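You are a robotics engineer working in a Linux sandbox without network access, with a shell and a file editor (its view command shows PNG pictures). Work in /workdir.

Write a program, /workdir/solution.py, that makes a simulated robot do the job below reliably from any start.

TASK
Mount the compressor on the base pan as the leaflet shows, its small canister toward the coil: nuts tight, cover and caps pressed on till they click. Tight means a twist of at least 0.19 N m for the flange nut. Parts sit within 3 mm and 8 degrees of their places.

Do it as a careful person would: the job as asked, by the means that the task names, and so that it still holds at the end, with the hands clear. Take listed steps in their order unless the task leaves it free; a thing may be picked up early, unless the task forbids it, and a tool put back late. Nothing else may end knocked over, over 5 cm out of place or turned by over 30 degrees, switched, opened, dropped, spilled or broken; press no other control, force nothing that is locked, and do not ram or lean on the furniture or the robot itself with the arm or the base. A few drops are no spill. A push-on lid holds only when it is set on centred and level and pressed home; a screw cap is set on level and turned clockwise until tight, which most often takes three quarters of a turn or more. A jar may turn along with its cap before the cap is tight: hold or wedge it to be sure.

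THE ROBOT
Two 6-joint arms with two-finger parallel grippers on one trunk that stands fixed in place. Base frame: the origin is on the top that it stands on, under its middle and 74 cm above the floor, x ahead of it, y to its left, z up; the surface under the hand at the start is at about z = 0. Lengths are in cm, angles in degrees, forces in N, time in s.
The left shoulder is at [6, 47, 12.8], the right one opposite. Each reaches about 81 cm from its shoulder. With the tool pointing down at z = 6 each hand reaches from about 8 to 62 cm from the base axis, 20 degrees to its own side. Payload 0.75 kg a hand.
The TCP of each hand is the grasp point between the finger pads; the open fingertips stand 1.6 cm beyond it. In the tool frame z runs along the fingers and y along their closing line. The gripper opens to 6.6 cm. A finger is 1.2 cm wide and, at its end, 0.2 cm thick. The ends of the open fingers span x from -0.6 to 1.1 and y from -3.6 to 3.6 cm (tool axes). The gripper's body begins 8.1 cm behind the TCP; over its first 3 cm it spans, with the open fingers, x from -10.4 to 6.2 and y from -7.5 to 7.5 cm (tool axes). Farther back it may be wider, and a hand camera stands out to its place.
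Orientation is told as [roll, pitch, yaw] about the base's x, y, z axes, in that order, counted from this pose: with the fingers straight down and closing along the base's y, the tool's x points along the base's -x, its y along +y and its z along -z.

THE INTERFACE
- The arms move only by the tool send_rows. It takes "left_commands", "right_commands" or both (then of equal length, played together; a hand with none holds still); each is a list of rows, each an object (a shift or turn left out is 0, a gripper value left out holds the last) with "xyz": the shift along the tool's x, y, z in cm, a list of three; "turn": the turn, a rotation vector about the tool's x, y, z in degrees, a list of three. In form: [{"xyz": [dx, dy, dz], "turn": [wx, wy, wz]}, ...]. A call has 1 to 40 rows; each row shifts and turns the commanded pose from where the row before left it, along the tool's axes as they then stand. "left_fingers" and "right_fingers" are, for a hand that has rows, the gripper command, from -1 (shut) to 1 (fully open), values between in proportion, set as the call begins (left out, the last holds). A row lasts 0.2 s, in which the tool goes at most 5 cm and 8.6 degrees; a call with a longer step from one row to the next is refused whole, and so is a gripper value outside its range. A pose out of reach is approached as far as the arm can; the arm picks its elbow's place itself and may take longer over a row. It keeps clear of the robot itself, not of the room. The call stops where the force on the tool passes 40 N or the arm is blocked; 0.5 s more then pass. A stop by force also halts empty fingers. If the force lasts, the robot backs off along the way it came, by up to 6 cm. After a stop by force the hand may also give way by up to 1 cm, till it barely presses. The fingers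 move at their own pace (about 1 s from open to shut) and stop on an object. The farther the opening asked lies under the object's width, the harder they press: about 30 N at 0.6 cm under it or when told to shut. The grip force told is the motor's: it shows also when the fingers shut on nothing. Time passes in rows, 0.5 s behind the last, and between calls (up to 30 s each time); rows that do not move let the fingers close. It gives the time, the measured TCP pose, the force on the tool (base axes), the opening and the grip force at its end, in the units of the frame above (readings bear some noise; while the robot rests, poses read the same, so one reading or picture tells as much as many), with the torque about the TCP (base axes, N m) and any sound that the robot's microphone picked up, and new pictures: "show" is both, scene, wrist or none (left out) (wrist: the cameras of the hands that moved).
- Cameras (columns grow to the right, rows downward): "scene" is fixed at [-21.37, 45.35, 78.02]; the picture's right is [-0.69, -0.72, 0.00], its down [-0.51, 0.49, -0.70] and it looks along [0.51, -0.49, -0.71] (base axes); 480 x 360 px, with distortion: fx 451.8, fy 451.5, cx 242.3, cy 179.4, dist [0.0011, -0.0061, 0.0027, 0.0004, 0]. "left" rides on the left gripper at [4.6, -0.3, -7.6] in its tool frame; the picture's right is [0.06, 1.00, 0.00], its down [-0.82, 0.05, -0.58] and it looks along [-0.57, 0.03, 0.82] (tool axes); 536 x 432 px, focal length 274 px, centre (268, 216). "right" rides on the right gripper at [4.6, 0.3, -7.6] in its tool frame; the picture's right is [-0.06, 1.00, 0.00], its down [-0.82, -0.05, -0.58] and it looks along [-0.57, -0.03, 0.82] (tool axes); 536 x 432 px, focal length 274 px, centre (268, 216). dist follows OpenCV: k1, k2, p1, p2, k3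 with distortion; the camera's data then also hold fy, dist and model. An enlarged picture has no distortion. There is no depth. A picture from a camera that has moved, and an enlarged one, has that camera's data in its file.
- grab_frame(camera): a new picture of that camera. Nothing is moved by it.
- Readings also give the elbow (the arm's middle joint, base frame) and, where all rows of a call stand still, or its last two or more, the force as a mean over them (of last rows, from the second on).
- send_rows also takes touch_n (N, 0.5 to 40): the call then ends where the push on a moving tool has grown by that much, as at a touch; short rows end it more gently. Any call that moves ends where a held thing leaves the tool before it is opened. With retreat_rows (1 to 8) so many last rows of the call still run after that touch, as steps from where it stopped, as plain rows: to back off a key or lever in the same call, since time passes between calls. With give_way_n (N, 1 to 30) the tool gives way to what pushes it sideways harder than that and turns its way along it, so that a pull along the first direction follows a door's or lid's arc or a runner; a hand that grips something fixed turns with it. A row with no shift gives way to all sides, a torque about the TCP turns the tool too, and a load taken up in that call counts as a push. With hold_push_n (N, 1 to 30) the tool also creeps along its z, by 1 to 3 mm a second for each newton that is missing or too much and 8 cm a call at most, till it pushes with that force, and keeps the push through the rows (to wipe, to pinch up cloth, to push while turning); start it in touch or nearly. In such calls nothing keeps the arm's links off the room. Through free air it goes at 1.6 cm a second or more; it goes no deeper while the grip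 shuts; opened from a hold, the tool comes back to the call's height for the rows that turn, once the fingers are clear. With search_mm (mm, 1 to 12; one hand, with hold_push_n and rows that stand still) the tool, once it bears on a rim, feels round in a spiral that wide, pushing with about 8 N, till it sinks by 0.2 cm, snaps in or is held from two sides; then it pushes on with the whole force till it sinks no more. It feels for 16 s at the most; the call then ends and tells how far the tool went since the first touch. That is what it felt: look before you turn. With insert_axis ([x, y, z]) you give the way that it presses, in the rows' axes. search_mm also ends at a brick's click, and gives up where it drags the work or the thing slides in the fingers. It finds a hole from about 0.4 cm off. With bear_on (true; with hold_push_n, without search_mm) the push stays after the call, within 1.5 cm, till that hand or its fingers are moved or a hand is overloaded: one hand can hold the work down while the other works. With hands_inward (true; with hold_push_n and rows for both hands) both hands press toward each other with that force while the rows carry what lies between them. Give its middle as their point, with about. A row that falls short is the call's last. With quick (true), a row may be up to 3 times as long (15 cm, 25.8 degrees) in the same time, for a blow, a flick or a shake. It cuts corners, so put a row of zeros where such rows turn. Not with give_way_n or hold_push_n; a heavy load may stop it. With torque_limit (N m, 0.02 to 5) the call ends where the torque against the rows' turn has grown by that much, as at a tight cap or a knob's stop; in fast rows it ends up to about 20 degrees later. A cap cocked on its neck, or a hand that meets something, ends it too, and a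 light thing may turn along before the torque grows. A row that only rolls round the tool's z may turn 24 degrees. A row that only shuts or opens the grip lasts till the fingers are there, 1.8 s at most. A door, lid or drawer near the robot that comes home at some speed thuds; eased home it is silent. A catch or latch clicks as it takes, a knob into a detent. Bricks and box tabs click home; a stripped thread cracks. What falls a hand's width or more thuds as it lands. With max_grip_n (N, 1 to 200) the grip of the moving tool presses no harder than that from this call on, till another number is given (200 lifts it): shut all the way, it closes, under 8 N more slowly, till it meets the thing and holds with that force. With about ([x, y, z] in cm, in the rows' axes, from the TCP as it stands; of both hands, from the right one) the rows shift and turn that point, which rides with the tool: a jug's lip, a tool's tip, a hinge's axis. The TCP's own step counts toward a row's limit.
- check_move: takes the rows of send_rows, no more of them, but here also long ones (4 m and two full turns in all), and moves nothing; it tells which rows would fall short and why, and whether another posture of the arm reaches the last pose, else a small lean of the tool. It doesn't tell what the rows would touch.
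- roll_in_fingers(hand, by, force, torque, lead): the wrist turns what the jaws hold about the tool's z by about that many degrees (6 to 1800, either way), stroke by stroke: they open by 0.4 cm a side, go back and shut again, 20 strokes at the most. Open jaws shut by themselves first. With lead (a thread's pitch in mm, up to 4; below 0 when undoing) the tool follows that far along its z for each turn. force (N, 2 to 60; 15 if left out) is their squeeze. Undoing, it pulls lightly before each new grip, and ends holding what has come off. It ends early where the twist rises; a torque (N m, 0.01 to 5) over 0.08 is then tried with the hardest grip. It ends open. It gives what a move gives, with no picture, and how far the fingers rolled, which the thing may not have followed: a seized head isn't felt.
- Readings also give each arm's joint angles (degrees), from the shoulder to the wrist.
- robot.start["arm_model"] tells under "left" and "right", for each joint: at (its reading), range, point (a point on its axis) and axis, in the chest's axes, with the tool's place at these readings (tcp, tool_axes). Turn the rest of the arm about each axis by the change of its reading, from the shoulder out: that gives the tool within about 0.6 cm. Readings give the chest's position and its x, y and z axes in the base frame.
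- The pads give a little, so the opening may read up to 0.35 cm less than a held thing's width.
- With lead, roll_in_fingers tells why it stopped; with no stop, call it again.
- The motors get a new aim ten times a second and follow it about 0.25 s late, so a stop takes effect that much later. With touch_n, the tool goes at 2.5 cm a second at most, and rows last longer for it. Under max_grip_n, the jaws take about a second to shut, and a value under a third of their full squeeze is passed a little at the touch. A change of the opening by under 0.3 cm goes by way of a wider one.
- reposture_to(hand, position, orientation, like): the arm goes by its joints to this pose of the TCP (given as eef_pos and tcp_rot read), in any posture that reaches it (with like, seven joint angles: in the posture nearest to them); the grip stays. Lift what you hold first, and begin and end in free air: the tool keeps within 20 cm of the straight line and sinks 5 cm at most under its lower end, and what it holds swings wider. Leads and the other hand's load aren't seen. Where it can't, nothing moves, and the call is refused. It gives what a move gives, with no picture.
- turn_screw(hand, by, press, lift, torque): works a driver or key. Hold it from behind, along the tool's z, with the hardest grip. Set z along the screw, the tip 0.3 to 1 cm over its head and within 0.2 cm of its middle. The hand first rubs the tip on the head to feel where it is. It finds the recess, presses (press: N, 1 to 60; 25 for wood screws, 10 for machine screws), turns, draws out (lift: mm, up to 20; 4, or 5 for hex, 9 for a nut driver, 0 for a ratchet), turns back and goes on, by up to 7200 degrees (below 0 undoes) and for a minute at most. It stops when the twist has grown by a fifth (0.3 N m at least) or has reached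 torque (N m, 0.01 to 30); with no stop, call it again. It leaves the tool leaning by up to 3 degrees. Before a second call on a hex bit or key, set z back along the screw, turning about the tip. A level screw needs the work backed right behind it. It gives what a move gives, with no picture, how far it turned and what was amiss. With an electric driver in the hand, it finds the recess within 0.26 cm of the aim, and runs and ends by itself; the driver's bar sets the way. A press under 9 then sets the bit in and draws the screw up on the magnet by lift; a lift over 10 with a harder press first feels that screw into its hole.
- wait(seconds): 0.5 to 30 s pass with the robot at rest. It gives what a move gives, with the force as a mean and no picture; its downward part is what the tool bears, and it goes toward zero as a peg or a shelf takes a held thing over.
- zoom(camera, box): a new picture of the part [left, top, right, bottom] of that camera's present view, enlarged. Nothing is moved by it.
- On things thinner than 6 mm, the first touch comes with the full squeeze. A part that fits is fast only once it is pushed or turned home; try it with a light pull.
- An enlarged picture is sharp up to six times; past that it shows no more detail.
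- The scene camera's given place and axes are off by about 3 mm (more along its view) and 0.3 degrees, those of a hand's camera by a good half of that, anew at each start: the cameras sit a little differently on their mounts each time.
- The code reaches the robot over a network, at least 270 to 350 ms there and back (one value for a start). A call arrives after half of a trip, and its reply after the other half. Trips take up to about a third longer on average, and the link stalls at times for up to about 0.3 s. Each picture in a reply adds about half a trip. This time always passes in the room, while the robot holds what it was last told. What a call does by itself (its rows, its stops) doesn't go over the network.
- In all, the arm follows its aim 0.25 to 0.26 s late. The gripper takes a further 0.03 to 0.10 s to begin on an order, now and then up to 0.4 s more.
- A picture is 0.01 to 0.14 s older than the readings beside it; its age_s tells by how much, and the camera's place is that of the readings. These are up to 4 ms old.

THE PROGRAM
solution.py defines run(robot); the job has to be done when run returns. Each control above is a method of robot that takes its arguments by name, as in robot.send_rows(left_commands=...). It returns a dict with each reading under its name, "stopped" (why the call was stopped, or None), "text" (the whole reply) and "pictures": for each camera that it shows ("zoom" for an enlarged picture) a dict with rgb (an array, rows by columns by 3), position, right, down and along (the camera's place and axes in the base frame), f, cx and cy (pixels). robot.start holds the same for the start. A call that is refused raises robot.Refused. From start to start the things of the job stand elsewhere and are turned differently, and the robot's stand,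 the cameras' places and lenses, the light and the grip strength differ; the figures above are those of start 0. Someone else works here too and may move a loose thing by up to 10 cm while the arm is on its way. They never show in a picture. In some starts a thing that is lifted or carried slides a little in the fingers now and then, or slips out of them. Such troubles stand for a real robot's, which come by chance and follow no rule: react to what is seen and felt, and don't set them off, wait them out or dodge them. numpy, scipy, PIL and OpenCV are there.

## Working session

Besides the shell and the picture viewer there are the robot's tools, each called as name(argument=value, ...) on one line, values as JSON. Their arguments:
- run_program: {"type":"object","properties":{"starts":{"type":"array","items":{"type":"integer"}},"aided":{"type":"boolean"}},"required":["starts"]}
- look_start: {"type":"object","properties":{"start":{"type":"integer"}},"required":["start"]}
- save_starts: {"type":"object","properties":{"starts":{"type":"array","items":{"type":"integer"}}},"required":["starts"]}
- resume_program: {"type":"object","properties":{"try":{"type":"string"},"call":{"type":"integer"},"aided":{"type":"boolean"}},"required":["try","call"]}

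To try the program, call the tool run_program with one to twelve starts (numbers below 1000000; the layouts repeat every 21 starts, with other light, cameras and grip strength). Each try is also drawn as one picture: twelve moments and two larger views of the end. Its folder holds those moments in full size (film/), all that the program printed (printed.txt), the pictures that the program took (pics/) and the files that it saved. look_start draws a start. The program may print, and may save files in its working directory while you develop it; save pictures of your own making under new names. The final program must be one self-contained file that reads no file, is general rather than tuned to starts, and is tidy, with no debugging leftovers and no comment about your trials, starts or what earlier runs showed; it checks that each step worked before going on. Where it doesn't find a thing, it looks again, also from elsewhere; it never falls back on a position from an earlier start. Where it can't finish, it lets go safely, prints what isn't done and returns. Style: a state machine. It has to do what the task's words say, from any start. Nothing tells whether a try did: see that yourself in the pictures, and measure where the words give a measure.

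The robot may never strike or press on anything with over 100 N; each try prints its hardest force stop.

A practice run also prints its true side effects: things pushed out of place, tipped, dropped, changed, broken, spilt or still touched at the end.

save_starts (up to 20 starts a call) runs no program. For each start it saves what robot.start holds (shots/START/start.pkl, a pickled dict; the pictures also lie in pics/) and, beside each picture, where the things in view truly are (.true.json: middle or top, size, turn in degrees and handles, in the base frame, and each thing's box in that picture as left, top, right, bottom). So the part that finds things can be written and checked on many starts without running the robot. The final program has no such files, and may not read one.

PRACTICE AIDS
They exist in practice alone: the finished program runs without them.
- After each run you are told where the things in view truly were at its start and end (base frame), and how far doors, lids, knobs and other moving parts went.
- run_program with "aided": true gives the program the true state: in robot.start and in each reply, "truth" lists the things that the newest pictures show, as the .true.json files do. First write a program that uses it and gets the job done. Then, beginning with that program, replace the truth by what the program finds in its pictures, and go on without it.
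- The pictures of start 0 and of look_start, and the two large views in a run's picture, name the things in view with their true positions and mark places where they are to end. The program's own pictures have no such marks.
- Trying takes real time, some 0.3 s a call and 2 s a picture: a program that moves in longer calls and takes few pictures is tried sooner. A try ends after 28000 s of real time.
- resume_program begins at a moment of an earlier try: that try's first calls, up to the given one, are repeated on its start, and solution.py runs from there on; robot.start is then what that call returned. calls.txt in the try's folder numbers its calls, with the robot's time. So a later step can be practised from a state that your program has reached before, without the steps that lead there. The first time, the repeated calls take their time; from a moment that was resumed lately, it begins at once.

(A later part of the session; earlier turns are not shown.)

```bash
cd /workdir && cat src/a_geometry.py src/b_fit.py
```

```text
"""Mounts a compressor on its base pan with two soft-jointed arms.

Lengths are in cm and angles in degrees, unless a name says otherwise. A pose is a 4 x 4 matrix.
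The arms' readings are off by millimetres and degrees, so the program calibrates both arms from
its own pictures and measures each part and each seat from close by before it acts on them.
"""
import copy
import itertools
import re
from collections import Counter, defaultdict
from contextlib import suppress
from dataclasses import dataclass, replace

import cv2
import numpy as np
from scipy import ndimage
from scipy.linalg import block_diag
from scipy.spatial import ConvexHull

HANDS = ("left", "right")
ORIGIN, UP = np.zeros(3), np.array([0.0, 0.0, 1.0])


# ---------------------------------------------------------------- poses

def rotation(vector):
    return cv2.Rodrigues(np.radians(np.asarray(vector, float)))[0]


def rotation_vector(matrix):
    skew = np.array([matrix[2, 1] - matrix[1, 2], matrix[0, 2] - matrix[2, 0], matrix[1, 0] - matrix[0, 1]]) / 2
    sine, cosine = np.linalg.norm(skew), (np.trace(matrix[:3, :3]) - 1) / 2
    if cosine < -0.9:
        return np.degrees(cv2.Rodrigues(np.array(matrix[:3, :3]))[0].ravel())
    return skew * np.degrees(np.arctan2(sine, cosine) / max(sine, 1e-15))


def frame(place=(0, 0, 0), axes=np.eye(3)):
    pose = np.eye(4)
    pose[:3, :3], pose[:3, 3] = axes[:3, :3], place
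    return pose


def shift(x=0.0, y=0.0, z=0.0):
    return frame((x, y, z))


def turn(x=0.0, y=0.0, z=0.0):
    return frame(axes=rotation((x, y, z)))


def inverse(pose):
    return frame(-pose[:3, 3] @ pose[:3, :3], pose[:3, :3].T)


def apply(pose, points):
    return np.asarray(points, float) @ pose[:3, :3].T + pose[:3, 3]


def small_pose(step):
    """The pose for a step of three shifts and a rotation vector."""
    return frame(step[:3], rotation(step[3:]))


def step_of(pose):
    return np.r_[pose[:3, 3], rotation_vector(pose)]


def nudge(pose, step):
    """A pose shifted along, and turned in its place about, the axes that it is given in."""
    return frame(pose[:3, 3] + step[:3], rotation(step[3:]) @ pose[:3, :3])


def gap(start, end):
    """The nudge that leads from one pose to another."""
    return np.r_[end[:3, 3] - start[:3, 3], rotation_vector(end[:3, :3] @ start[:3, :3].T)]


def twice(pose):
    """The matrix that carries a step from a pose's axes into those that the pose is given in."""
    return np.kron(np.eye(2), pose[:3, :3])


def wrap(angle, period=360.0):
    return (angle + period / 2) % period - period / 2


def bearing(vector):
    return np.degrees(np.arctan2(vector[1], vector[0]))


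def yaw_of(pose):
    return bearing(pose[:3, 0])


def upright(place, yaw=0.0):
    return frame(place, rotation((0, 0, yaw)))


def apart(a, b):
    """The distance between two places as seen from above."""
    return float(np.hypot(a[0] - b[0], a[1] - b[1]))


def camera_of(picture):
    left, _, right = np.linalg.svd(np.array([picture["right"], picture["down"], picture["along"]]).T)
    return frame(picture["position"], left @ right)


def circle(radius, z=0.0, x=0.0, y=0.0, count=20):
    angles = np.arange(count) * 2 * np.pi / count
    return np.c_[x + radius * np.cos(angles), y + radius * np.sin(angles), np.full(count, z)]


def rectangle(x0, x1, y0, y1, z):
    return np.array([[x0, y0, z], [x1, y0, z], [x1, y1, z], [x0, y1, z]], float)


def cylinder(radius, z0, z1, x=0.0, y=0.0, count=16):
    return np.r_[circle(radius, z0, x, y, count), circle(radius, z1, x, y, count)]


def box(x0, x1, y0, y1, z0, z1):
    return np.r_[rectangle(x0, x1, y0, y1, z0), rectangle(x0, x1, y0, y1, z1)]


def swollen(corners, margin):
    return (corners[:, None] + box(*(-margin, margin) * 3)).reshape(-1, 3)


def skin(corners, spacing):
    """Points all over the surface of a convex body."""
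    count = int(2 * np.ptp(corners, axis=0).max() / spacing) + 1
    shares = np.array([(i, j, count - i - j) for i in range(count + 1) for j in range(count + 1 - i)]) / count
    points = (shares @ corners[ConvexHull(corners).simplices]).reshape(-1, 3)
    return np.r_[corners, points[np.unique(np.rint(points / spacing), axis=0, return_index=True)[1]]]


class Solid:
    """A convex body, given by its corners."""

    def __init__(self, corners):
        hull = ConvexHull(corners)
        self.corners, self.planes = hull.points[hull.vertices], np.unique(hull.equations.round(6), axis=0)
        self.middle = self.corners.mean(axis=0)
        self.radius = np.linalg.norm(self.corners - self.middle, axis=1).max()

    def at(self, pose):
        moved, normals = copy.copy(self), self.planes[:, :3] @ pose[:3, :3].T
        moved.corners, moved.middle = apply(pose, self.corners), apply(pose, self.middle)
        moved.planes = np.c_[normals, self.planes[:, 3] - normals @ pose[:3, 3]]
        return moved

    def distance(self, points):
        """A lower bound of each point's distance; it is below zero inside."""
        return (points @ self.planes[:, :3].T + self.planes[:, 3]).max(axis=-1)

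    def hides(self, points, eye, margin=-0.02):
        start = points @ self.planes[:, :3].T + self.planes[:, 3] - margin
        slope = (eye - points) @ self.planes[:, :3].T
        crossing = -start / np.where(slope == 0, 1e-12, slope)
        enter = np.where(slope < 0, crossing, 0).max(axis=1)
        leave = np.where(slope >= 0, crossing, 1).min(axis=1)
        return enter < leave


# ---------------------------------------------------------------- fitting shapes to pictures

class Shape:
    """The edges by which a thing shows in a picture, and the solids that it is made of."""

    def __init__(self, spacing=0.1):
        self.spacing = spacing
        self.points = self.tangents = self.facings = np.zeros((0, 3))
        self.barrels, self.solids = [], []

    def add(self, points, tangents, facings=0.0):
        self.points, self.tangents = np.r_[self.points, points], np.r_[self.tangents, tangents]
        self.facings = np.r_[self.facings, facings * np.ones_like(points)]
        return self

    def ring(self, radius, z, x=0.0, y=0.0, side=0):
        """A level circle; with a side of 1 or -1 only its near or its far half shows."""
        outward = circle(1.0, count=max(16, int(2 * np.pi * radius / self.spacing)))
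        return self.add(radius * outward + (x, y, z), np.cross(UP, outward), side * outward)

    def line(self, start, end, count=0):
        start, way = np.array(start, float), np.subtract(end, start)
        length = np.linalg.norm(way)
        count = count or max(3, int(length / self.spacing))
        return self.add(start + np.outer((np.arange(count) + 1) / (count + 1), way), np.tile(way / length, (count, 1)))

    def loop(self, corners):
        for start, end in zip(corners, np.roll(corners, 1, axis=0)):
            self.line(start, end)
        return self

    def barrel(self, radius, z0, z1, x=0.0, y=0.0):
        """An upright cylinder that shows by its two sides."""
        self.barrels.append((radius, z0, z1, x, y))
        return self.solid(cylinder(radius, z0, z1, x, y))

    def solid(self, corners):
        self.solids.append(Solid(corners))
        return self

    def edges(self, eye):
        """The points and tangents of the edges that are seen from a place."""
        facing = (self.facings * (eye - self.points)).sum(axis=1) >= 0
        points, tangents = [self.points[facing]], [self.tangents[facing]]
        for radius, z0, z1, x, y in self.barrels:
            heights = np.linspace(z0, z1, max(3, int((z1 - z0) / self.spacing / 2)) + 2)[1:-1]
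            distance = apart(eye, (x, y))
            for side in (-1, 1) if distance > radius + 0.12 * abs(eye[2] - z1) else ():
                angle = np.arctan2(eye[1] - y, eye[0] - x) + side * np.arccos(radius / distance)
                points.append([x + radius * np.cos(angle), y + radius * np.sin(angle), 0] + np.outer(heights, UP))
                tangents.append(np.tile(UP, (len(heights), 1)))
        points, tangents = np.concatenate(points), np.concatenate(tangents)
        seen = np.ones(len(points), bool)
        for solid in self.solids:
            seen &= ~solid.hides(points, eye)
        return points[seen], tangents[seen]


class TurnedShape:
    """A shape at a pose in another frame."""

    def __init__(self, shape, pose):
        self.shape, self.pose, self.spacing = shape, pose, shape.spacing
        self.points, self.solids = apply(pose, shape.points), [solid.at(pose) for solid in shape.solids]

    def edges(self, eye):
        points, tangents = self.shape.edges(apply(inverse(self.pose), eye))
        return apply(self.pose, points), tangents @ self.pose[:3, :3].T


@dataclass
class Stance:
    """How an arm stood when its camera took a picture."""
    arm: "Arm"
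    joints: np.ndarray
    load: float

    @property
    def camera(self):
        return self.arm.true_frames(self.joints, self.load)[-1] @ self.arm.mount


class View(Stance):
    """A picture of a hand's camera, with what is known to stand in front of things in it."""

    def __init__(self, picture, arm):
        super().__init__(arm, arm.joints, arm.load)
        self.stance = Stance(arm, self.joints, self.load)
        self.rgb = np.asarray(picture["rgb"], np.float32)
        self.smooth = cv2.GaussianBlur(self.rgb, (0, 0), 0.8)
        self.f, self.centre = picture["f"], np.array([picture["cx"], picture["cy"]]) - 0.5
        self.clear = np.zeros(self.rgb.shape[:2], np.uint8)
        self.clear[2:-2, 2:-2] = 1
        self.blockers = []

    def project(self, points):
        return self.centre + self.f * points[..., :2] / np.maximum(points[..., 2:], 0.3)

    def on_level(self, pixels, z):
        """Where the rays of some pixels come down to a height."""
        flat, camera = (np.asarray(pixels, float) - self.centre) / self.f, self.camera
        rays = np.concatenate([flat, np.ones_like(flat[..., :1])], axis=-1) @ camera[:3, :3].T
        return camera[:3, 3] + rays * (z - camera[2, 3]) / np.minimum(rays[..., 2:], -1e-3)

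    def hide(self, corners):
        """Masks a convex body, given by its corners in the camera's frame."""
        ahead, behind = corners[corners[:, 2] > 0.5], corners[corners[:, 2] <= 0.5][:, None]
        if len(ahead):
            cut = ahead + (behind - ahead) * (0.5 - ahead[:, 2:]) / (behind - ahead)[..., 2:]
            pixels = self.project(np.r_[ahead, cut.reshape(-1, 3)])
            cv2.fillConvexPoly(self.clear, cv2.convexHull(pixels.round().astype(np.int32)), 0)

    @staticmethod
    def at(image, pixels):
        index = np.rint(pixels).astype(int)
        return image[index[..., 1].clip(0, image.shape[0] - 1), index[..., 0].clip(0, image.shape[1] - 1)]

    def trace(self, shape, pose):
        """A shape's edges at a pose in the camera's frame: points, pixels and normals."""
        points, tangents = shape.edges(inverse(pose)[:3, 3])
        points, tangents = apply(pose, points), tangents @ pose[:3, :3].T
        seen = points[:, 2] > 1
        for solid in self.blockers:
            seen &= ~solid.hides(points, np.zeros(3), 0.06)
        pixels = self.project(points[seen])
        along = self.project(points[seen] + 0.01 * tangents[seen]) - pixels
        return points[seen], pixels, along[:, ::-1] * (1, -1) / (np.linalg.norm(along, axis=1, keepdims=True) + 1e-12)

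    def edge_maps(self, cell):
        """How much each pixel looks like an edge, for each of twelve directions."""
        blur = max(0.8, cell / 2)
        image = cv2.GaussianBlur(self.rgb, (0, 0), blur)
        gx, gy = (cv2.Sobel(image, cv2.CV_32F, *axis) * (blur + 0.5) / 8 for axis in ((1, 0), (0, 1)))
        xx, xy, yy = ((a * b).sum(axis=2) for a, b in ((gx, gx), (gx, gy), (gy, gy)))
        maps = []
        for angle in np.arange(12) * np.pi / 12:
            c, s = np.float32(np.cos(angle)), np.float32(np.sin(angle))
            share = (c * c * xx + 2 * c * s * xy + s * s * yy) / (xx + yy + 1e-3)
            maps.append(np.where(self.clear, share ** 4 * (xx + yy) / (xx + yy + 60), np.float32(0.25)))
        return np.array(maps)

    def variants(self, shape, pose, steps, cell):
        """Those of some nudges of a pose that differ in more than their place in the picture."""
        marks = shape.points[::1 + len(shape.points) // 20]
        ray, poses, looks = apply(pose, marks).mean(axis=0), [], np.full((1, len(marks), 2), np.inf)
        for step in steps:
            variant = nudge(pose, step)
            middle = apply(variant, marks).mean(axis=0)
            variant = frame(ray * (middle @ ray) / (ray @ ray) - middle) @ variant
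            look = self.project(apply(variant, marks))
            if np.square(looks - look).mean(axis=(1, 2)).min() > cell ** 2:
                poses, looks = poses + [variant], np.r_[looks, [look]]
        return poses

    def search(self, shape, guesses, covariance, keep):
        """Slides variants of each guess across the picture; gives the best matches, each with its guess."""
        steps = np.random.default_rng(0).multivariate_normal(np.zeros(6), 1.5 * covariance, 20 + 400 // len(guesses))
        steps[0] = 0
        scatter = self.project(np.array([apply(nudge(guesses[0], step), shape.points.mean(axis=0)) for step in steps]))
        span = np.clip(2.5 * scatter.std(axis=0).max(), 3, 150)
        cell = max(1.0, span / 18)
        ticks = np.arange(-np.ceil(span / cell), np.ceil(span / cell) + 1) * cell
        offsets = np.stack(np.meshgrid(ticks, ticks), axis=-1).reshape(-1, 2)
        maps, found = self.edge_maps(cell), []
        for guess in guesses:
            for pose in self.variants(shape, guess, steps, cell):
                points, pixels, normals = self.trace(shape, pose)
                if len(points) < 8:
                    continue
                some = slice(None, None, 1 + len(points) // 150)
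                layer = np.rint(np.arctan2(normals[some, 1], normals[some, 0]) * 12 / np.pi).astype(int) % 12
                index = np.rint(pixels[some] + offsets[:, None]).astype(int)
                scores = maps[layer, index[..., 1].clip(0, maps.shape[1] - 1), index[..., 0].clip(0, maps.shape[2] - 1)]
                scores = scores.mean(axis=1) - 0.03 * (offsets ** 2).sum(axis=1) / span ** 2
                found.append((scores.max(), shift(*offsets[scores.argmax()] * points[:, 2].mean() / self.f) @ pose, guess))
        return [match[1:] for match in sorted(found, key=lambda match: -match[0])[:keep]]

    def nearest_edges(self, pixels, normals, reach):
        """How far along its normal each pixel lies from an edge, and how clear that edge is."""
        steps = np.arange(-reach - 2, reach + 3)
        along = normals[:, ::-1] * (1, -1)
        profile = 0
        for side in (-1.5, 0, 1.5):
            grid = (pixels + side * along)[:, None] + steps[:, None] * normals[:, None]
            profile = profile + cv2.remap(self.smooth, grid.astype(np.float32), None, cv2.INTER_LINEAR,
                                          borderMode=cv2.BORDER_REPLICATE) / 3
        slope = np.linalg.norm(profile[:, 2:] - profile[:, :-2], axis=2) / 2
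        before, here, after = slope[:, :-2], slope[:, 1:-1], slope[:, 2:]
        merit = (here >= before) * (here > after) * np.sqrt(here) * np.exp(-(steps[2:-2] / reach) ** 2)
        best = np.arange(len(pixels)), merit.argmax(axis=1)
        bend = np.minimum(before[best] - 2 * here[best] + after[best], -1e-6)
        offsets = steps[2:-2][best[1]] + np.clip((before[best] - after[best]) / (2 * bend), -0.5, 0.5)
        return offsets, (merit[best] > 0) * here[best] ** 2 / (here[best] ** 2 + 9)

    def refine(self, shape, pose, guess, covariance):
        """Draws a pose onto the picture's edges, while its covariance holds it to the guess."""
        firmness = np.linalg.inv(covariance)
        scale = self.f / max(apply(pose, shape.points.mean(axis=0))[2], 3)
        noise = max(0.5, 0.009 * scale)
        for width in (10, 7, 5, 4, 3, 3, 3):
            points, pixels, normals = self.trace(shape, pose)
            shown = self.at(self.clear, pixels) > 0
            if shown.sum() < 8:
                return Fit(self.stance, pose, guess)
            points, pixels, normals = points[shown], pixels[shown], normals[shown]
            offsets, clarity = self.nearest_edges(pixels, normals, int(np.ceil(width * noise)))
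            pull = np.c_[normals, -(normals * points[:, :2]).sum(axis=1) / points[:, 2]] * self.f / points[:, 2:]
            slopes = np.c_[pull, np.radians(np.cross(points - pose[:3, 3], pull))]
            worth = min(1.0, 30 / len(points), shape.spacing * scale / 3) / noise ** 2
            strain, step = firmness @ gap(pose, guess), np.zeros(6)
            for _ in range(5):
                weights = worth * clarity / (1 + ((offsets - slopes @ step) / (0.35 * width * noise)) ** 2) ** 2
                normal, right = slopes.T @ (weights[:, None] * slopes), slopes.T @ (weights * offsets)
                step = np.linalg.solve(normal + firmness, right + strain)
            pose = nudge(pose, step)
        quality = np.mean(clarity * (np.abs(offsets - slopes @ step) < 2 * noise))
        shown = len(points) / max(len(points), len(shape.edges(inverse(pose)[:3, 3])[0]))
        return Fit(self.stance, pose, guess, quality, shown, len(points) * shape.spacing, normal, right - normal @ step)

    def fit(self, shape, guesses, covariance, keep=4):
        """The best fit of a shape near any of some poses in the camera's frame."""
        fits = [self.refine(shape, pose, guess, covariance) for pose, guess in self.search(shape, guesses, covariance, keep)]
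        best = max(fits, key=Fit.merit, default=Fit(self.stance, guesses[0], guesses[0]))
        beside = [self.refine(shape, frame(step) @ best.pose, best.guess, covariance) for step in circle(0.07, count=5)]
        return best.or_better(max(beside, key=Fit.merit), 0.04)


@dataclass
class Fit:
    """A shape's pose in a camera's frame, with the normal equations that the edges give for it."""
    stance: Stance
    pose: np.ndarray
    guess: np.ndarray
    quality: float = 0.0
    shown: float = 0.0
    length: float = 0.0
    normal: np.ndarray = None
    right: np.ndarray = None

    def merit(self):
        return self.quality * np.sqrt(self.shown)

    def shows(self, kind):
        return self.quality > kind.least_quality and self.shown > 0.25

    def or_better(self, other, lead):
        return other if other.quality > self.quality + lead else self
```

```bash
cd /workdir && cat src/c_models.py src/d_arm.py
```

```text
# ---------------------------------------------------------------- the things of the job

FEET = [apply(turn(z=angle), (5.8, 0, 0)) for angle in (60, 180, 300)]
STUDS = [foot + (-2, 0, 0) for foot in FEET]
PAN_FLOOR, STUD_TOP, FOOT_THICKNESS, PIPE_TOP = 0.3, 3.2, 0.26, 12.8
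SHELL_PIPE, CANISTER_PIPE, THREAD = 1.93, 4.66, 0.7
FINGERTIP = 1.65
PINCH = np.array([0.25, 0.0, FINGERTIP - 0.45])


def pan_shape():
    shape = Shape(0.25).loop(rectangle(-10, 10, -12, 12, 0)).loop(rectangle(-10, 10, -12, 12, 1.4))
    shape.loop(rectangle(-9.71, 9.71, -11.71, 11.71, 1.4)).solid(box(-10, 10, -12, 12, 0, PAN_FLOOR))
    for wall in ((-10, -9.71, -12, 12), (9.71, 10, -12, 12), (-10, 10, -12, -11.71), (-10, 10, 11.71, 12)):
        shape.solid(box(*wall, 0, 1.4))
    shape.loop(rectangle(7, 9.5, -9.7, 9.7, 7.55)).line((7, -9.7, 0.57), (7, 9.7, 0.57))
    shape.solid(box(7, 9.5, -9.7, 9.7, 0.57, 7.55)).solid(box(7.9, 8.6, -11.2, 11.2, 1, 7))
    for x, y, _ in STUDS:
        shape.barrel(0.395, PAN_FLOOR, 3.0, x, y)
    return shape


def studs_shape(studs):
    shape = Shape(0.05)
    for x, y, _ in studs:
        shape.ring(0.305, STUD_TOP, x, y).ring(0.395, 3.0, x, y).barrel(0.395, PAN_FLOOR, 3.0, x, y)
    return shape


def pipes_shape():
    """The top of the compressor's shell, with both pipes."""
    shape = Shape(0.1).barrel(2.77, 7.7, 8.87).ring(2.77, 8.87)
    shape.spacing = 0.05
    for x, radius in ((SHELL_PIPE, 0.39), (CANISTER_PIPE, 0.485)):
        shape.ring(radius - 0.15, PIPE_TOP, x).barrel(radius, 9.4, PIPE_TOP - 0.15, x)
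    shape.spacing = 0.1
    return shape


def crown_shape():
    """The compressor's top with its terminal block."""
    shape = pipes_shape().loop(rectangle(-1.71, 0.5, -2.05, 2.05, 9.77)).solid(box(-1.71, 0.5, -2.05, 2.05, 8.9, 9.77))
    return shape.ring(0.97, 10.09, -0.6, 0.9).ring(0.69, 10.0, -0.6, -1.15).solid(cylinder(0.4, 10.3, 10.9, -0.6, -1.15, 6))


def compressor_shape():
    shape = crown_shape().ring(2.83, FOOT_THICKNESS).barrel(2.71, 0.5, 7.4).barrel(1.36, 4, 8.3, CANISTER_PIPE)
    for x, y, _ in FEET:
        leg = turn(z=bearing((x, y)))
        shape.ring(0.5, FOOT_THICKNESS, x, y).ring(1.28, FOOT_THICKNESS, x, y)
        shape.solid(cylinder(1.28, 0, FOOT_THICKNESS, x, y)).solid(apply(leg, box(0, 4.95, -0.85, 0.85, 0, FOOT_THICKNESS + 0.05)))
        for side in (-0.9, 0.9):
            shape.line(*apply(leg, [(2.9, side, FOOT_THICKNESS), (4.7, side, FOOT_THICKNESS)]))
    return shape


def rack_shape():
    shape = Shape(0.2).loop(rectangle(-1.8, 1.8, -7.5, 7.5, 0.8)).solid(box(-1.8, 1.8, -7.5, 7.5, 0, 0.8))
    for y in (-5, 0, 5):
        shape.ring(0.35, 1.45, 0, y).solid(cylinder(0.35, 0.8, 1.45, 0, y))
    for y in (-7.5, 7.5) * 3:  # the short ends weigh as much as the long sides
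        shape.line((-1.8, y, 0.8), (1.8, y, 0.8))
    return shape


def leaflet_shape():
    sheet = np.array([(0, -21, 0.1), (0, 21, 0.1), (14.7, 21, 26.5), (14.7, -21, 26.5)])
    return Shape(0.5).loop(sheet).solid(np.r_[sheet, rectangle(0, 19.3, -21, 21, 0)])


def driver_shape():
    """The nut driver in its stand."""
    shape = Shape(0.2).ring(3.05, 0, side=1).ring(2.97, 0.55).solid(cylinder(2.97, 0, 0.55)).ring(1.35, 5.8).ring(1.18, 17.9)
    return shape.barrel(1.35, 0.55, 5.8).barrel(0.87, 5.8, 10.3).barrel(1.5, 11, 17).solid(cylinder(1.18, 10.3, 17.9))


def drum_shape(radius, foot, shoulder):
    """A cylinder's outline."""
    return Shape(0.05).ring(radius, foot, side=1).barrel(radius, foot, shoulder).ring(radius, shoulder, side=-1)


def can_shape(radius, height):
    """A cylinder's edges, as seen from any side."""
    return Shape(0.05).ring(radius, 0).barrel(radius, 0, height).ring(radius, height)


def nut_shape():
    edge, top = circle(0.762, 0.92, count=6), circle(0.693, 1.0, count=6)
    shape = Shape(0.05).ring(0.892, 0.11).ring(0.851, 0.15).loop(edge).loop(top).ring(0.47, 1.0)
    return shape.solid(np.r_[edge * (1, 1, 0), edge, top]).solid(cylinder(0.872, 0, 0.13))


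def cover_shape():
    bottom, top = rectangle(-1.48, 1.48, -2.42, 2.42, 0), rectangle(-1.48, 1.48, -2.42, 2.42, 2.34)
    shape = Shape(0.1).loop(bottom).loop(top).solid(np.r_[bottom, top])
    for start, end in zip(bottom, top):
        shape.line(start, end, 7)
    return shape


def fingers_shape(width):
    shape = Shape(0.05)
    for side in (-1, 1):
        def place(x, y, z):
            return x, side * (width / 2 + 0.02 + y), z

        shape.line(place(-0.226, 0, FINGERTIP), place(0.729, 0, FINGERTIP))
        shape.line(place(-0.226, 0, FINGERTIP), place(-1.274, 0.269, -1.5))
        shape.line(place(0.729, 0.33, FINGERTIP), place(1.285, 1.4, -1))
    return shape


def finger_corners(width):
    """The corners of the convex pieces of both fingers, in the tool's frame."""
    tip, knuckle = rectangle(-0.25, 0.76, 0, 0.36, FINGERTIP), rectangle(-1.85, 1.8, 0.3, 2.3, -3)
    root, slide = rectangle(-2.9, 2.7, 0.55, 2.7, -4.7), rectangle(-2.9, 2.7, 0.55, 2.7, -7)
    return [piece * (1, side, 1) + (0, side * width / 2, 0)
            for piece in (np.r_[tip, knuckle], np.r_[knuckle, root, slide]) for side in (-1, 1)]


@dataclass(eq=False)
class Kind:
    """A kind of thing. Its frame has its origin under its middle, and the fingers' tips hold it so high over that."""
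    name: str
    shape: Shape
    colour: str
    width: float
    height: float
    hold: float = 0.0
    period: float = 0.0
    load: float = 0.0
    least_quality: float = 0.5
    righting: float = 0.0

    def tilted(self, angle):
        """The pose in which it touches a floor when it is tilted about its y axis."""
        pose = turn(y=angle) @ shift(z=-self.height / 2)
        return shift(z=-min(apply(pose, solid.corners)[:, 2].min() for solid in self.shape.solids)) @ pose

    def fallen(self, shape, *angles):
        """The kinds for this thing when it has fallen over by some angles. Tilted back far enough, it falls onto its next side."""
        shapes = [TurnedShape(shape, self.tilted(angle)) for angle in angles]
        heights = [shape.points[:, 2].max() for shape in shapes]
        return [replace(self, shape=shape, height=height, hold=max(0.25, height / 2 - 0.6), righting=-70,
                        period=self.period if angle == 180 else 360) for shape, height, angle in zip(shapes, heights, angles)]


GROMMET = Kind("grommet", drum_shape(1.187, 0.1, 1.52).ring(1.12, 1.6, side=1).ring(0.51, 1.6), "dark", 2.37, 1.6, 0.5)
NUT = Kind("flange nut", nut_shape(), "brass", 1.4, 1.0, 0.5, 60, least_quality=0.4)
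PROTECTOR = Kind("overload protector", drum_shape(0.742, 0.1, 1.3), "pale", 1.47, 1.4, 0.58)
BLUE_CAP = Kind("blue cap", drum_shape(0.81, 0, 1.39).ring(0.71, 1.49, side=1), "blue", 1.62, 1.5, 0.5)
RED_CAP = Kind("red cap", drum_shape(0.71, 0, 1.39).ring(0.61, 1.49, side=1), "red", 1.42, 1.5, 0.5)
COVER = Kind("terminal cover", cover_shape(), "grey", 4.85, 2.4, 1.0, 180)
COMPRESSOR = Kind("compressor", compressor_shape(), "dim", 5.6, PIPE_TOP, 6.3, 360, load=4.0, least_quality=0.43)
PAN = Kind("base pan", pan_shape(), "grey", 24, 7.8, period=360)
RACK = Kind("nut rack", rack_shape(), "pale", 15, 1.45, least_quality=0.45)
DRIVER = Kind("nut driver", driver_shape(), "yellow", 3, 17.9, least_quality=0.45)
LEAFLET = Kind("leaflet", leaflet_shape(), "pale", 42, 26.5)
FALLEN = {GROMMET: GROMMET.fallen(can_shape(1.17, 1.58).ring(0.51, 0).ring(0.51, 1.6), 90),
          NUT: NUT.fallen(nut_shape().ring(0.892, 0).ring(0.47, 0), 105, 180),
          PROTECTOR: PROTECTOR.fallen(can_shape(0.742, 1.37).ring(0.742, 0.38), 90, 180),
          BLUE_CAP: BLUE_CAP.fallen(can_shape(0.81, 1.45).ring(0.5, 0), 90, 180),
          RED_CAP: RED_CAP.fallen(can_shape(0.71, 1.45).ring(0.4, 0), 90, 180),
          COVER: COVER.fallen(cover_shape().loop(rectangle(-1.25, 1.25, -2.2, 2.2, 0)), 90, 180)}


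@dataclass(eq=False)
class Seat:
    """Where a part belongs, in its host's frame. It first meets the host at the mouth's height above that."""
    kind: Kind
    host: Kind
    pose: np.ndarray
    mouth: float = 0.0
    landmark: Shape = None
    threaded: bool = False
    clicks: bool = False


SEATS = [*(Seat(GROMMET, PAN, frame(stud + 0.45 * UP), 2.75, studs_shape([stud])) for stud in STUDS),
         Seat(COMPRESSOR, PAN, shift(-2, 0, 2.05), 1.15, studs_shape(STUDS)),
         *(Seat(NUT, PAN, frame(stud + 2.31 * UP), 1.15, studs_shape([stud]), threaded=True) for stud in STUDS),
         Seat(PROTECTOR, COMPRESSOR, shift(-0.6, 0.9, 9.7), 0.42, crown_shape()),
         Seat(COVER, COMPRESSOR, shift(-0.6, 0, 9.25), 1.5, crown_shape(), clicks=True),
         Seat(BLUE_CAP, COMPRESSOR, shift(CANISTER_PIPE, 0, 11.7), 1.1, pipes_shape(), clicks=True),
         Seat(RED_CAP, COMPRESSOR, shift(SHELL_PIPE, 0, 11.7), 1.1, pipes_shape(), clicks=True)]
# ---------------------------------------------------------------- the arms

SHOULDERS = {"left": np.array([6.0, 47.0, 12.76]), "right": np.array([6.0, -47.0, 12.76])}
LINKS = ((0, 0, 0), (0, 0, 0), (6, 0, 30), (0, 0, 30), (0, 0, 0), (0, 0, 0))
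JOINT_AXES = (2, 1, 1, 2, 1, 2)
HAND_LENGTH, WIDEST = 19.94, 6.6
STIFFNESS = np.radians([43, 265, 227, 78, 37, 10.4])  # N m for each degree that a joint's command leads
JOINT_RANGE = np.array([[-170, -100, 26, -120, 12, -171], [170, 68, 155, 120, 124, 171]])
# What may be amiss with an arm: its joints' zeros, its stand, its hand, its sag and its sag under a load.
ERROR_SPREAD = np.r_[1.2, 0.6, 0.6, 3.5, 2.5, 3.5, 0.7, 0.7, 0.4, 0.15, 0.15, 0.01,
                     0.06, 0.06, 0.1, 0.2, 0.2, 0.01, 0.2, 0.2, 0.3, 0.08, 0.08, 0.13]


def joint_frames(joints):
    """The frames of the six joints and of the tool, counted from the shoulder."""
    frames = [np.eye(4)]
    for link, axis, angle in zip(LINKS, JOINT_AXES, joints):
        frames.append(frames[-1] @ frame(link, rotation(np.eye(3)[axis] * angle)))
    return frames[1:] + [frames[-1] @ shift(z=HAND_LENGTH)]


def joints_at(tool):
    """The joint angles for a tool pose counted from the shoulder; beyond reach the arm points to it."""
    wrist = tool[:3, 3] - HAND_LENGTH * tool[:3, 2]
    upper, lower, crank = np.linalg.norm(LINKS[2]), LINKS[3][2], np.arctan2(LINKS[2][0], LINKS[2][2])
    bend = np.arccos(np.clip((wrist @ wrist - upper ** 2 - lower ** 2) / (2 * upper * lower), -1, 0.985))
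    stoop = np.arctan2(np.hypot(*wrist[:2]), wrist[2]) - np.arctan2(lower * np.sin(bend), upper + lower * np.cos(bend))
    hand = (rotation((0, 0, bearing(wrist))) @ rotation((0, np.degrees(stoop + bend), 0))).T @ tool[:3, :3]
    return np.degrees([np.arctan2(wrist[1], wrist[0]), stoop - crank, bend + crank, np.arctan2(hand[1, 2], hand[0, 2]),
                       np.arccos(np.clip(hand[2, 2], -1, 1)), np.arctan2(hand[2, 1], -hand[2, 0])])


def sag_at(joints, load):
    """How far each joint hangs beyond its command under the arm's weight and a load."""
    frames = joint_frames(joints)
    levers = np.diff([frames[index][:3, 3] @ frames[0][:3, 0] for index in (1, 2, 3, 6)]) / 30
    sag = np.zeros(6)
    sag[[1, 2, 4]] = np.array([[0.85, 0.71, 0.33], [0, 0.47, 0.07], [0, 0, 0.57]]) @ levers
    sag[[1, 2, 4]] += 0.3 * load * np.cumsum(levers[::-1])[::-1] / STIFFNESS[[1, 2, 4]]
    return sag


def play_at(joints, load):
    """How far each joint's command must lead before friction lets the joint move."""
    return np.array([0.29, 0.055 + 0.57 * sag_at(joints, load)[1], 0.57, 0.12, 0.14, 0.3])


def rows_through(poses):
    """Rows that lead from the first pose through the others, in the figures that the robot keeps."""
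    rows, reached = [], poses[0]
    for pose in poses[1:]:
        step = step_of(inverse(reached) @ pose)
        rows.append({"xyz": step[:3].round(2).tolist(), "turn": step[3:].round(1).tolist()})
        reached = reached @ small_pose(rows[-1]["xyz"] + rows[-1]["turn"])
    return rows


def poses_along(start, end, pace):
    """The tool's poses after each row of an even move of the joints."""
    for count in itertools.count(1):
        poses = [joint_frames(joints)[-1] for joints in np.linspace(start, end, count + 1)]
        steps = np.array([step_of(inverse(before) @ after) for before, after in zip(poses, poses[1:])])
        if (np.linalg.norm(steps.reshape(-1, 2, 3), axis=2) < (pace, 8.2)).all():
            return poses[1:]


class Arm:
    """One arm: its readings, its errors as far as they are known, and the slack that friction leaves."""

    def __init__(self, robot, hand):
        self.robot, self.hand, self.shoulder = robot, hand, SHOULDERS[hand]
        self.errors = np.zeros(len(ERROR_SPREAD))
        self.lead = self.slack = self.bias = np.zeros(6)
        self.load, self.held, self.clicked = 0.0, None, False
        self.read(robot.start)
        self.read_mount()

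    def read(self, reply):
        roll, pitch, yaw = reply[f"{self.hand}_tcp_rot"]
        place = np.array(reply[f"{self.hand}_eef_pos"]) - self.shoulder
        self.joints = joints_at(nudge(upright(place, yaw) @ turn(y=pitch) @ turn(x=roll) @ turn(y=180), self.bias))
        self.width, self.reply = reply[f"{self.hand}_gripper_width"], reply
        for sound in re.findall(r"\b(snap|click|pop)\b", reply["text"].partition("heard:")[2].partition("\n")[0]):
            self.clicked = sound != "pop"

    def read_mount(self):
        """Takes the camera's place on the hand, as the robot tells it, from the last reply."""
        picture = self.reply["pictures"][self.hand]
        self.lens = picture["f"], np.array([picture["cx"], picture["cy"]]), np.array(picture["rgb"].shape[1::-1])
        self.told_mount = inverse(frame(self.shoulder) @ joint_frames(self.joints)[-1]) @ camera_of(picture)
        self.mount = self.told_mount

    @property
    def holds(self):
        return self.held is not None and self.width > 0.5 * self.held.kind.width

    @property
    def twist(self):
        """The torque against a clockwise turn, in N m, with the joints' friction in it."""
        return self.reply[f"{self.hand}_torque"][2]

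    @property
    def resisted(self):
        return "torque" in str(self.reply["stopped"])

    def held_solids(self):
        return self.held.kind.shape.solids if self.held else []

    def rest(self):
        self.read(self.robot.wait(seconds=0.5))
        return self

    def picture(self, window=None):
        """A picture taken at rest. From here on the readings are made to agree with the place that it gives."""
        self.rest()
        if window is None:
            picture = self.robot.grab_frame(camera=self.hand)["pictures"][self.hand]
        else:
            picture = self.robot.zoom(camera=self.hand, box=window)["pictures"]["zoom"]
        tool = frame(-self.shoulder) @ camera_of(picture) @ inverse(self.told_mount)
        self.bias, self.joints = self.bias + gap(joint_frames(self.joints)[-1], tool), joints_at(tool)
        return picture

    @staticmethod
    def bending(joints, load):
        """How far each joint gives way for a unit of each of the six errors of sag."""
        levers = np.sin(np.radians(np.cumsum(joints[[1, 2, 4]]) + (11, 0, 0)))
        own, borne = np.cumsum((levers * (1, 0.5, 0.15))[::-1])[::-1], np.cumsum(levers[::-1])[::-1] * load
        bending = np.zeros((6, 6))
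        bending[[1, 2, 4]] = np.c_[np.diag(own), np.diag(borne)]
        return bending

    def true_frames(self, joints, load):
        stand = frame(self.shoulder) @ small_pose(self.errors[6:12])
        frames = joint_frames(joints + self.errors[:6] + self.bending(joints, load) @ self.errors[18:])
        return [stand @ pose for pose in frames[:-1] + [frames[-1] @ small_pose(self.errors[12:18])]]

    def slopes(self, joints, load, point):
        """How each error nudges a frame at a point that rides with the hand."""
        frames = self.true_frames(joints, load)

        def about(pose):
            axes = pose[:3, :3]
            return np.block([[axes, np.radians(np.cross(axes.T, point - pose[:3, 3]).T)], [np.zeros((3, 3)), axes]])

        by_joint = np.array([about(pose)[:, 3 + axis] for pose, axis in zip(frames, JOINT_AXES)]).T
        return np.c_[by_joint, about(frame(self.shoulder)), about(frames[-1]), by_joint @ self.bending(joints, load)]

    @property
    def tool(self):
        return self.true_frames(self.joints, self.load)[-1]

    def joints_for(self, tool):
        """The readings at which the tool truly has a pose."""
        stand = frame(self.shoulder) @ small_pose(self.errors[6:12])
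        joints = joints_at(inverse(stand) @ tool @ inverse(small_pose(self.errors[12:18]))) - self.errors[:6]
        return joints - self.bending(joints, self.load) @ self.errors[18:]

    def posture(self, tool, lean=0):
        """The joint angles for a tool pose that leans outward, and the more so where it would be out of reach."""
        axis = np.cross(tool[:3, 3] - self.shoulder, UP) / apart(tool[:3, 3], self.shoulder)
        for angle in range(lean, lean + 46):
            joints = self.joints_for(nudge(tool, np.r_[ORIGIN, angle * axis]))
            if joints[2] > JOINT_RANGE[0, 2] and joints[4] < JOINT_RANGE[1, 4]:
                break
        return np.clip(joints, *JOINT_RANGE)

    def line(self, start, end):
        """The joint angles along a straight line."""
        step = step_of(inverse(start) @ end)
        count = 1 + int(max(np.linalg.norm(step[:3]) / 1.5, np.linalg.norm(step[3:]) / 7))
        return [self.joints_for(start @ small_pose(step * share)) for share in np.linspace(0, 1, count + 1)[1:]]

    @property
    def play(self):
        return play_at(self.joints, self.load)

    @property
    def command(self):
        """The joint angles that the motors are taken to aim at."""
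        return self.joints - sag_at(self.joints, self.load) + self.slack

    def send(self, poses, slack=None, width=None, **options):
        """Leads the command through poses; tells whether all rows ran. The slack is that foreseen for their end."""
        if width is not None:
            options[f"{self.hand}_fingers"] = float(np.clip(2 * width / WIDEST - 1, -1, 1))
        rows = rows_through([joint_frames(self.command)[-1]] + poses)
        for first in range(0, len(rows), 40):
            self.read(self.robot.send_rows(**{f"{self.hand}_commands": rows[first:first + 40]}, **options))
            if self.reply["stopped"] or "out of reach" in self.reply["text"]:
                self.lead = self.slack = np.zeros(6)
                return False
        ahead = joints_at(poses[-1]) + sag_at(self.joints, self.load) - self.joints
        self.lead, self.slack = self.lead - self.slack + ahead, np.clip(ahead, -self.play, self.play)
        if slack is not None:
            self.slack = np.where(np.abs(slack) > 0.9 * self.play, slack, self.slack)
        return True

    def follow(self, path, pace=3.0, **options):
        """Goes through joint angles at up to so many cm a row."""
        poses, command, slack, play = [], self.command, self.slack, play_at(path[-1], self.load)
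        for before, after in zip([self.joints] + path, path):
            slack = np.clip(slack + 10 * (after - before), -play, play)
            start, command = command, after - sag_at(after, self.load) + slack
            poses += poses_along(start, command, pace)
        return self.send(poses, slack, **options)

    def glide(self, way, **options):
        """Shifts the tool without turning it, with the further shift that takes up the joints' play."""
        start, command = joint_frames(self.joints)[-1][:3, 3], joint_frames(self.command)[-1]
        poses, joints, play = [], self.joints, self.play
        for goal in np.linspace(start, start + way, 2 + int(np.linalg.norm(way) / 0.35))[1:]:
            for _ in range(20):
                aim = joints_at(command) + sag_at(joints, self.load)
                reached = np.clip(joints, aim - play, aim + play)
                command = frame(0.6 * (goal - joint_frames(reached)[-1][:3, 3])) @ command
            poses, joints = poses + [command], reached
        return self.send(poses, aim - joints, **options)

    def lower(self, point, place, step=0.25, leeway=0.0):
        """Steers a point of the tool's frame down to a place; gives how far above it the point is held up."""
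        self.lead, way, lag = self.slack, place - apply(self.tool, point), 0.0
        while way[2] < -0.05 and lag < 0.2 + step / 2:
            aside = np.hypot(*way[:2]) + 1e-9
            gain = 0 if lag > 0.12 else np.interp(aside - leeway, (0, 0.1, 0.4), (0, 0.045, 0.3)) / aside
            down, height = np.clip(-way[2], min(step, 0.15), step), -way[2]
            moved = self.glide(way * (gain, gain, 0) - down * UP)
            way = place - apply(self.tool, point)
            lag = max(0, lag + 0.7 * down - height - way[2]) if moved else np.inf
        return -way[2]

    def bring(self, point, place):
        return self.glide(place - apply(self.tool, point))

    def rise(self, height):
        tool, lifts = self.tool, np.arange(0.25, height + 0.1, 0.25)
        return self.follow([self.posture(shift(z=lift) @ tool) for lift in lifts])

    def spin(self, axle, angle, **options):
        """Slowly turns the hand about the z axis of a pose in the tool's frame, and keeps up any push."""
        command, angles = joint_frames(self.command)[-1], np.linspace(0, angle, 1 + round(abs(angle) / 1.5))[1:]
        return self.send([command @ axle @ turn(z=angle) @ inverse(axle) for angle in angles], **options)

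    def open(self, width, **options):
        self.send([joint_frames(self.command)[-1]] * 2, width=width, **options)

    def let_go(self, width):
        self.open(width)
        if self.held:
            self.held.grip, self.held, self.load = None, None, 0.0

    def set_lead(self, lead, rows=3):
        commands = self.command + np.linspace(0, lead - self.lead, rows + 1)[1:]
        done = self.send([joint_frames(command)[-1] for command in commands])
        self.slack = np.clip(self.lead, -self.play, self.play)
        return done

    def push(self, point, force):
        """Strains the joints just so that a point of the tool's frame pushes with a force."""
        torques = np.degrees(force @ self.slopes(self.joints, self.load, apply(self.tool, point))[:3, :6]) / 100
        return self.set_lead(torques / STIFFNESS + np.tanh(torques / 0.5) * self.play)

    def relax(self):
        return self.set_lead(np.zeros(6))
```

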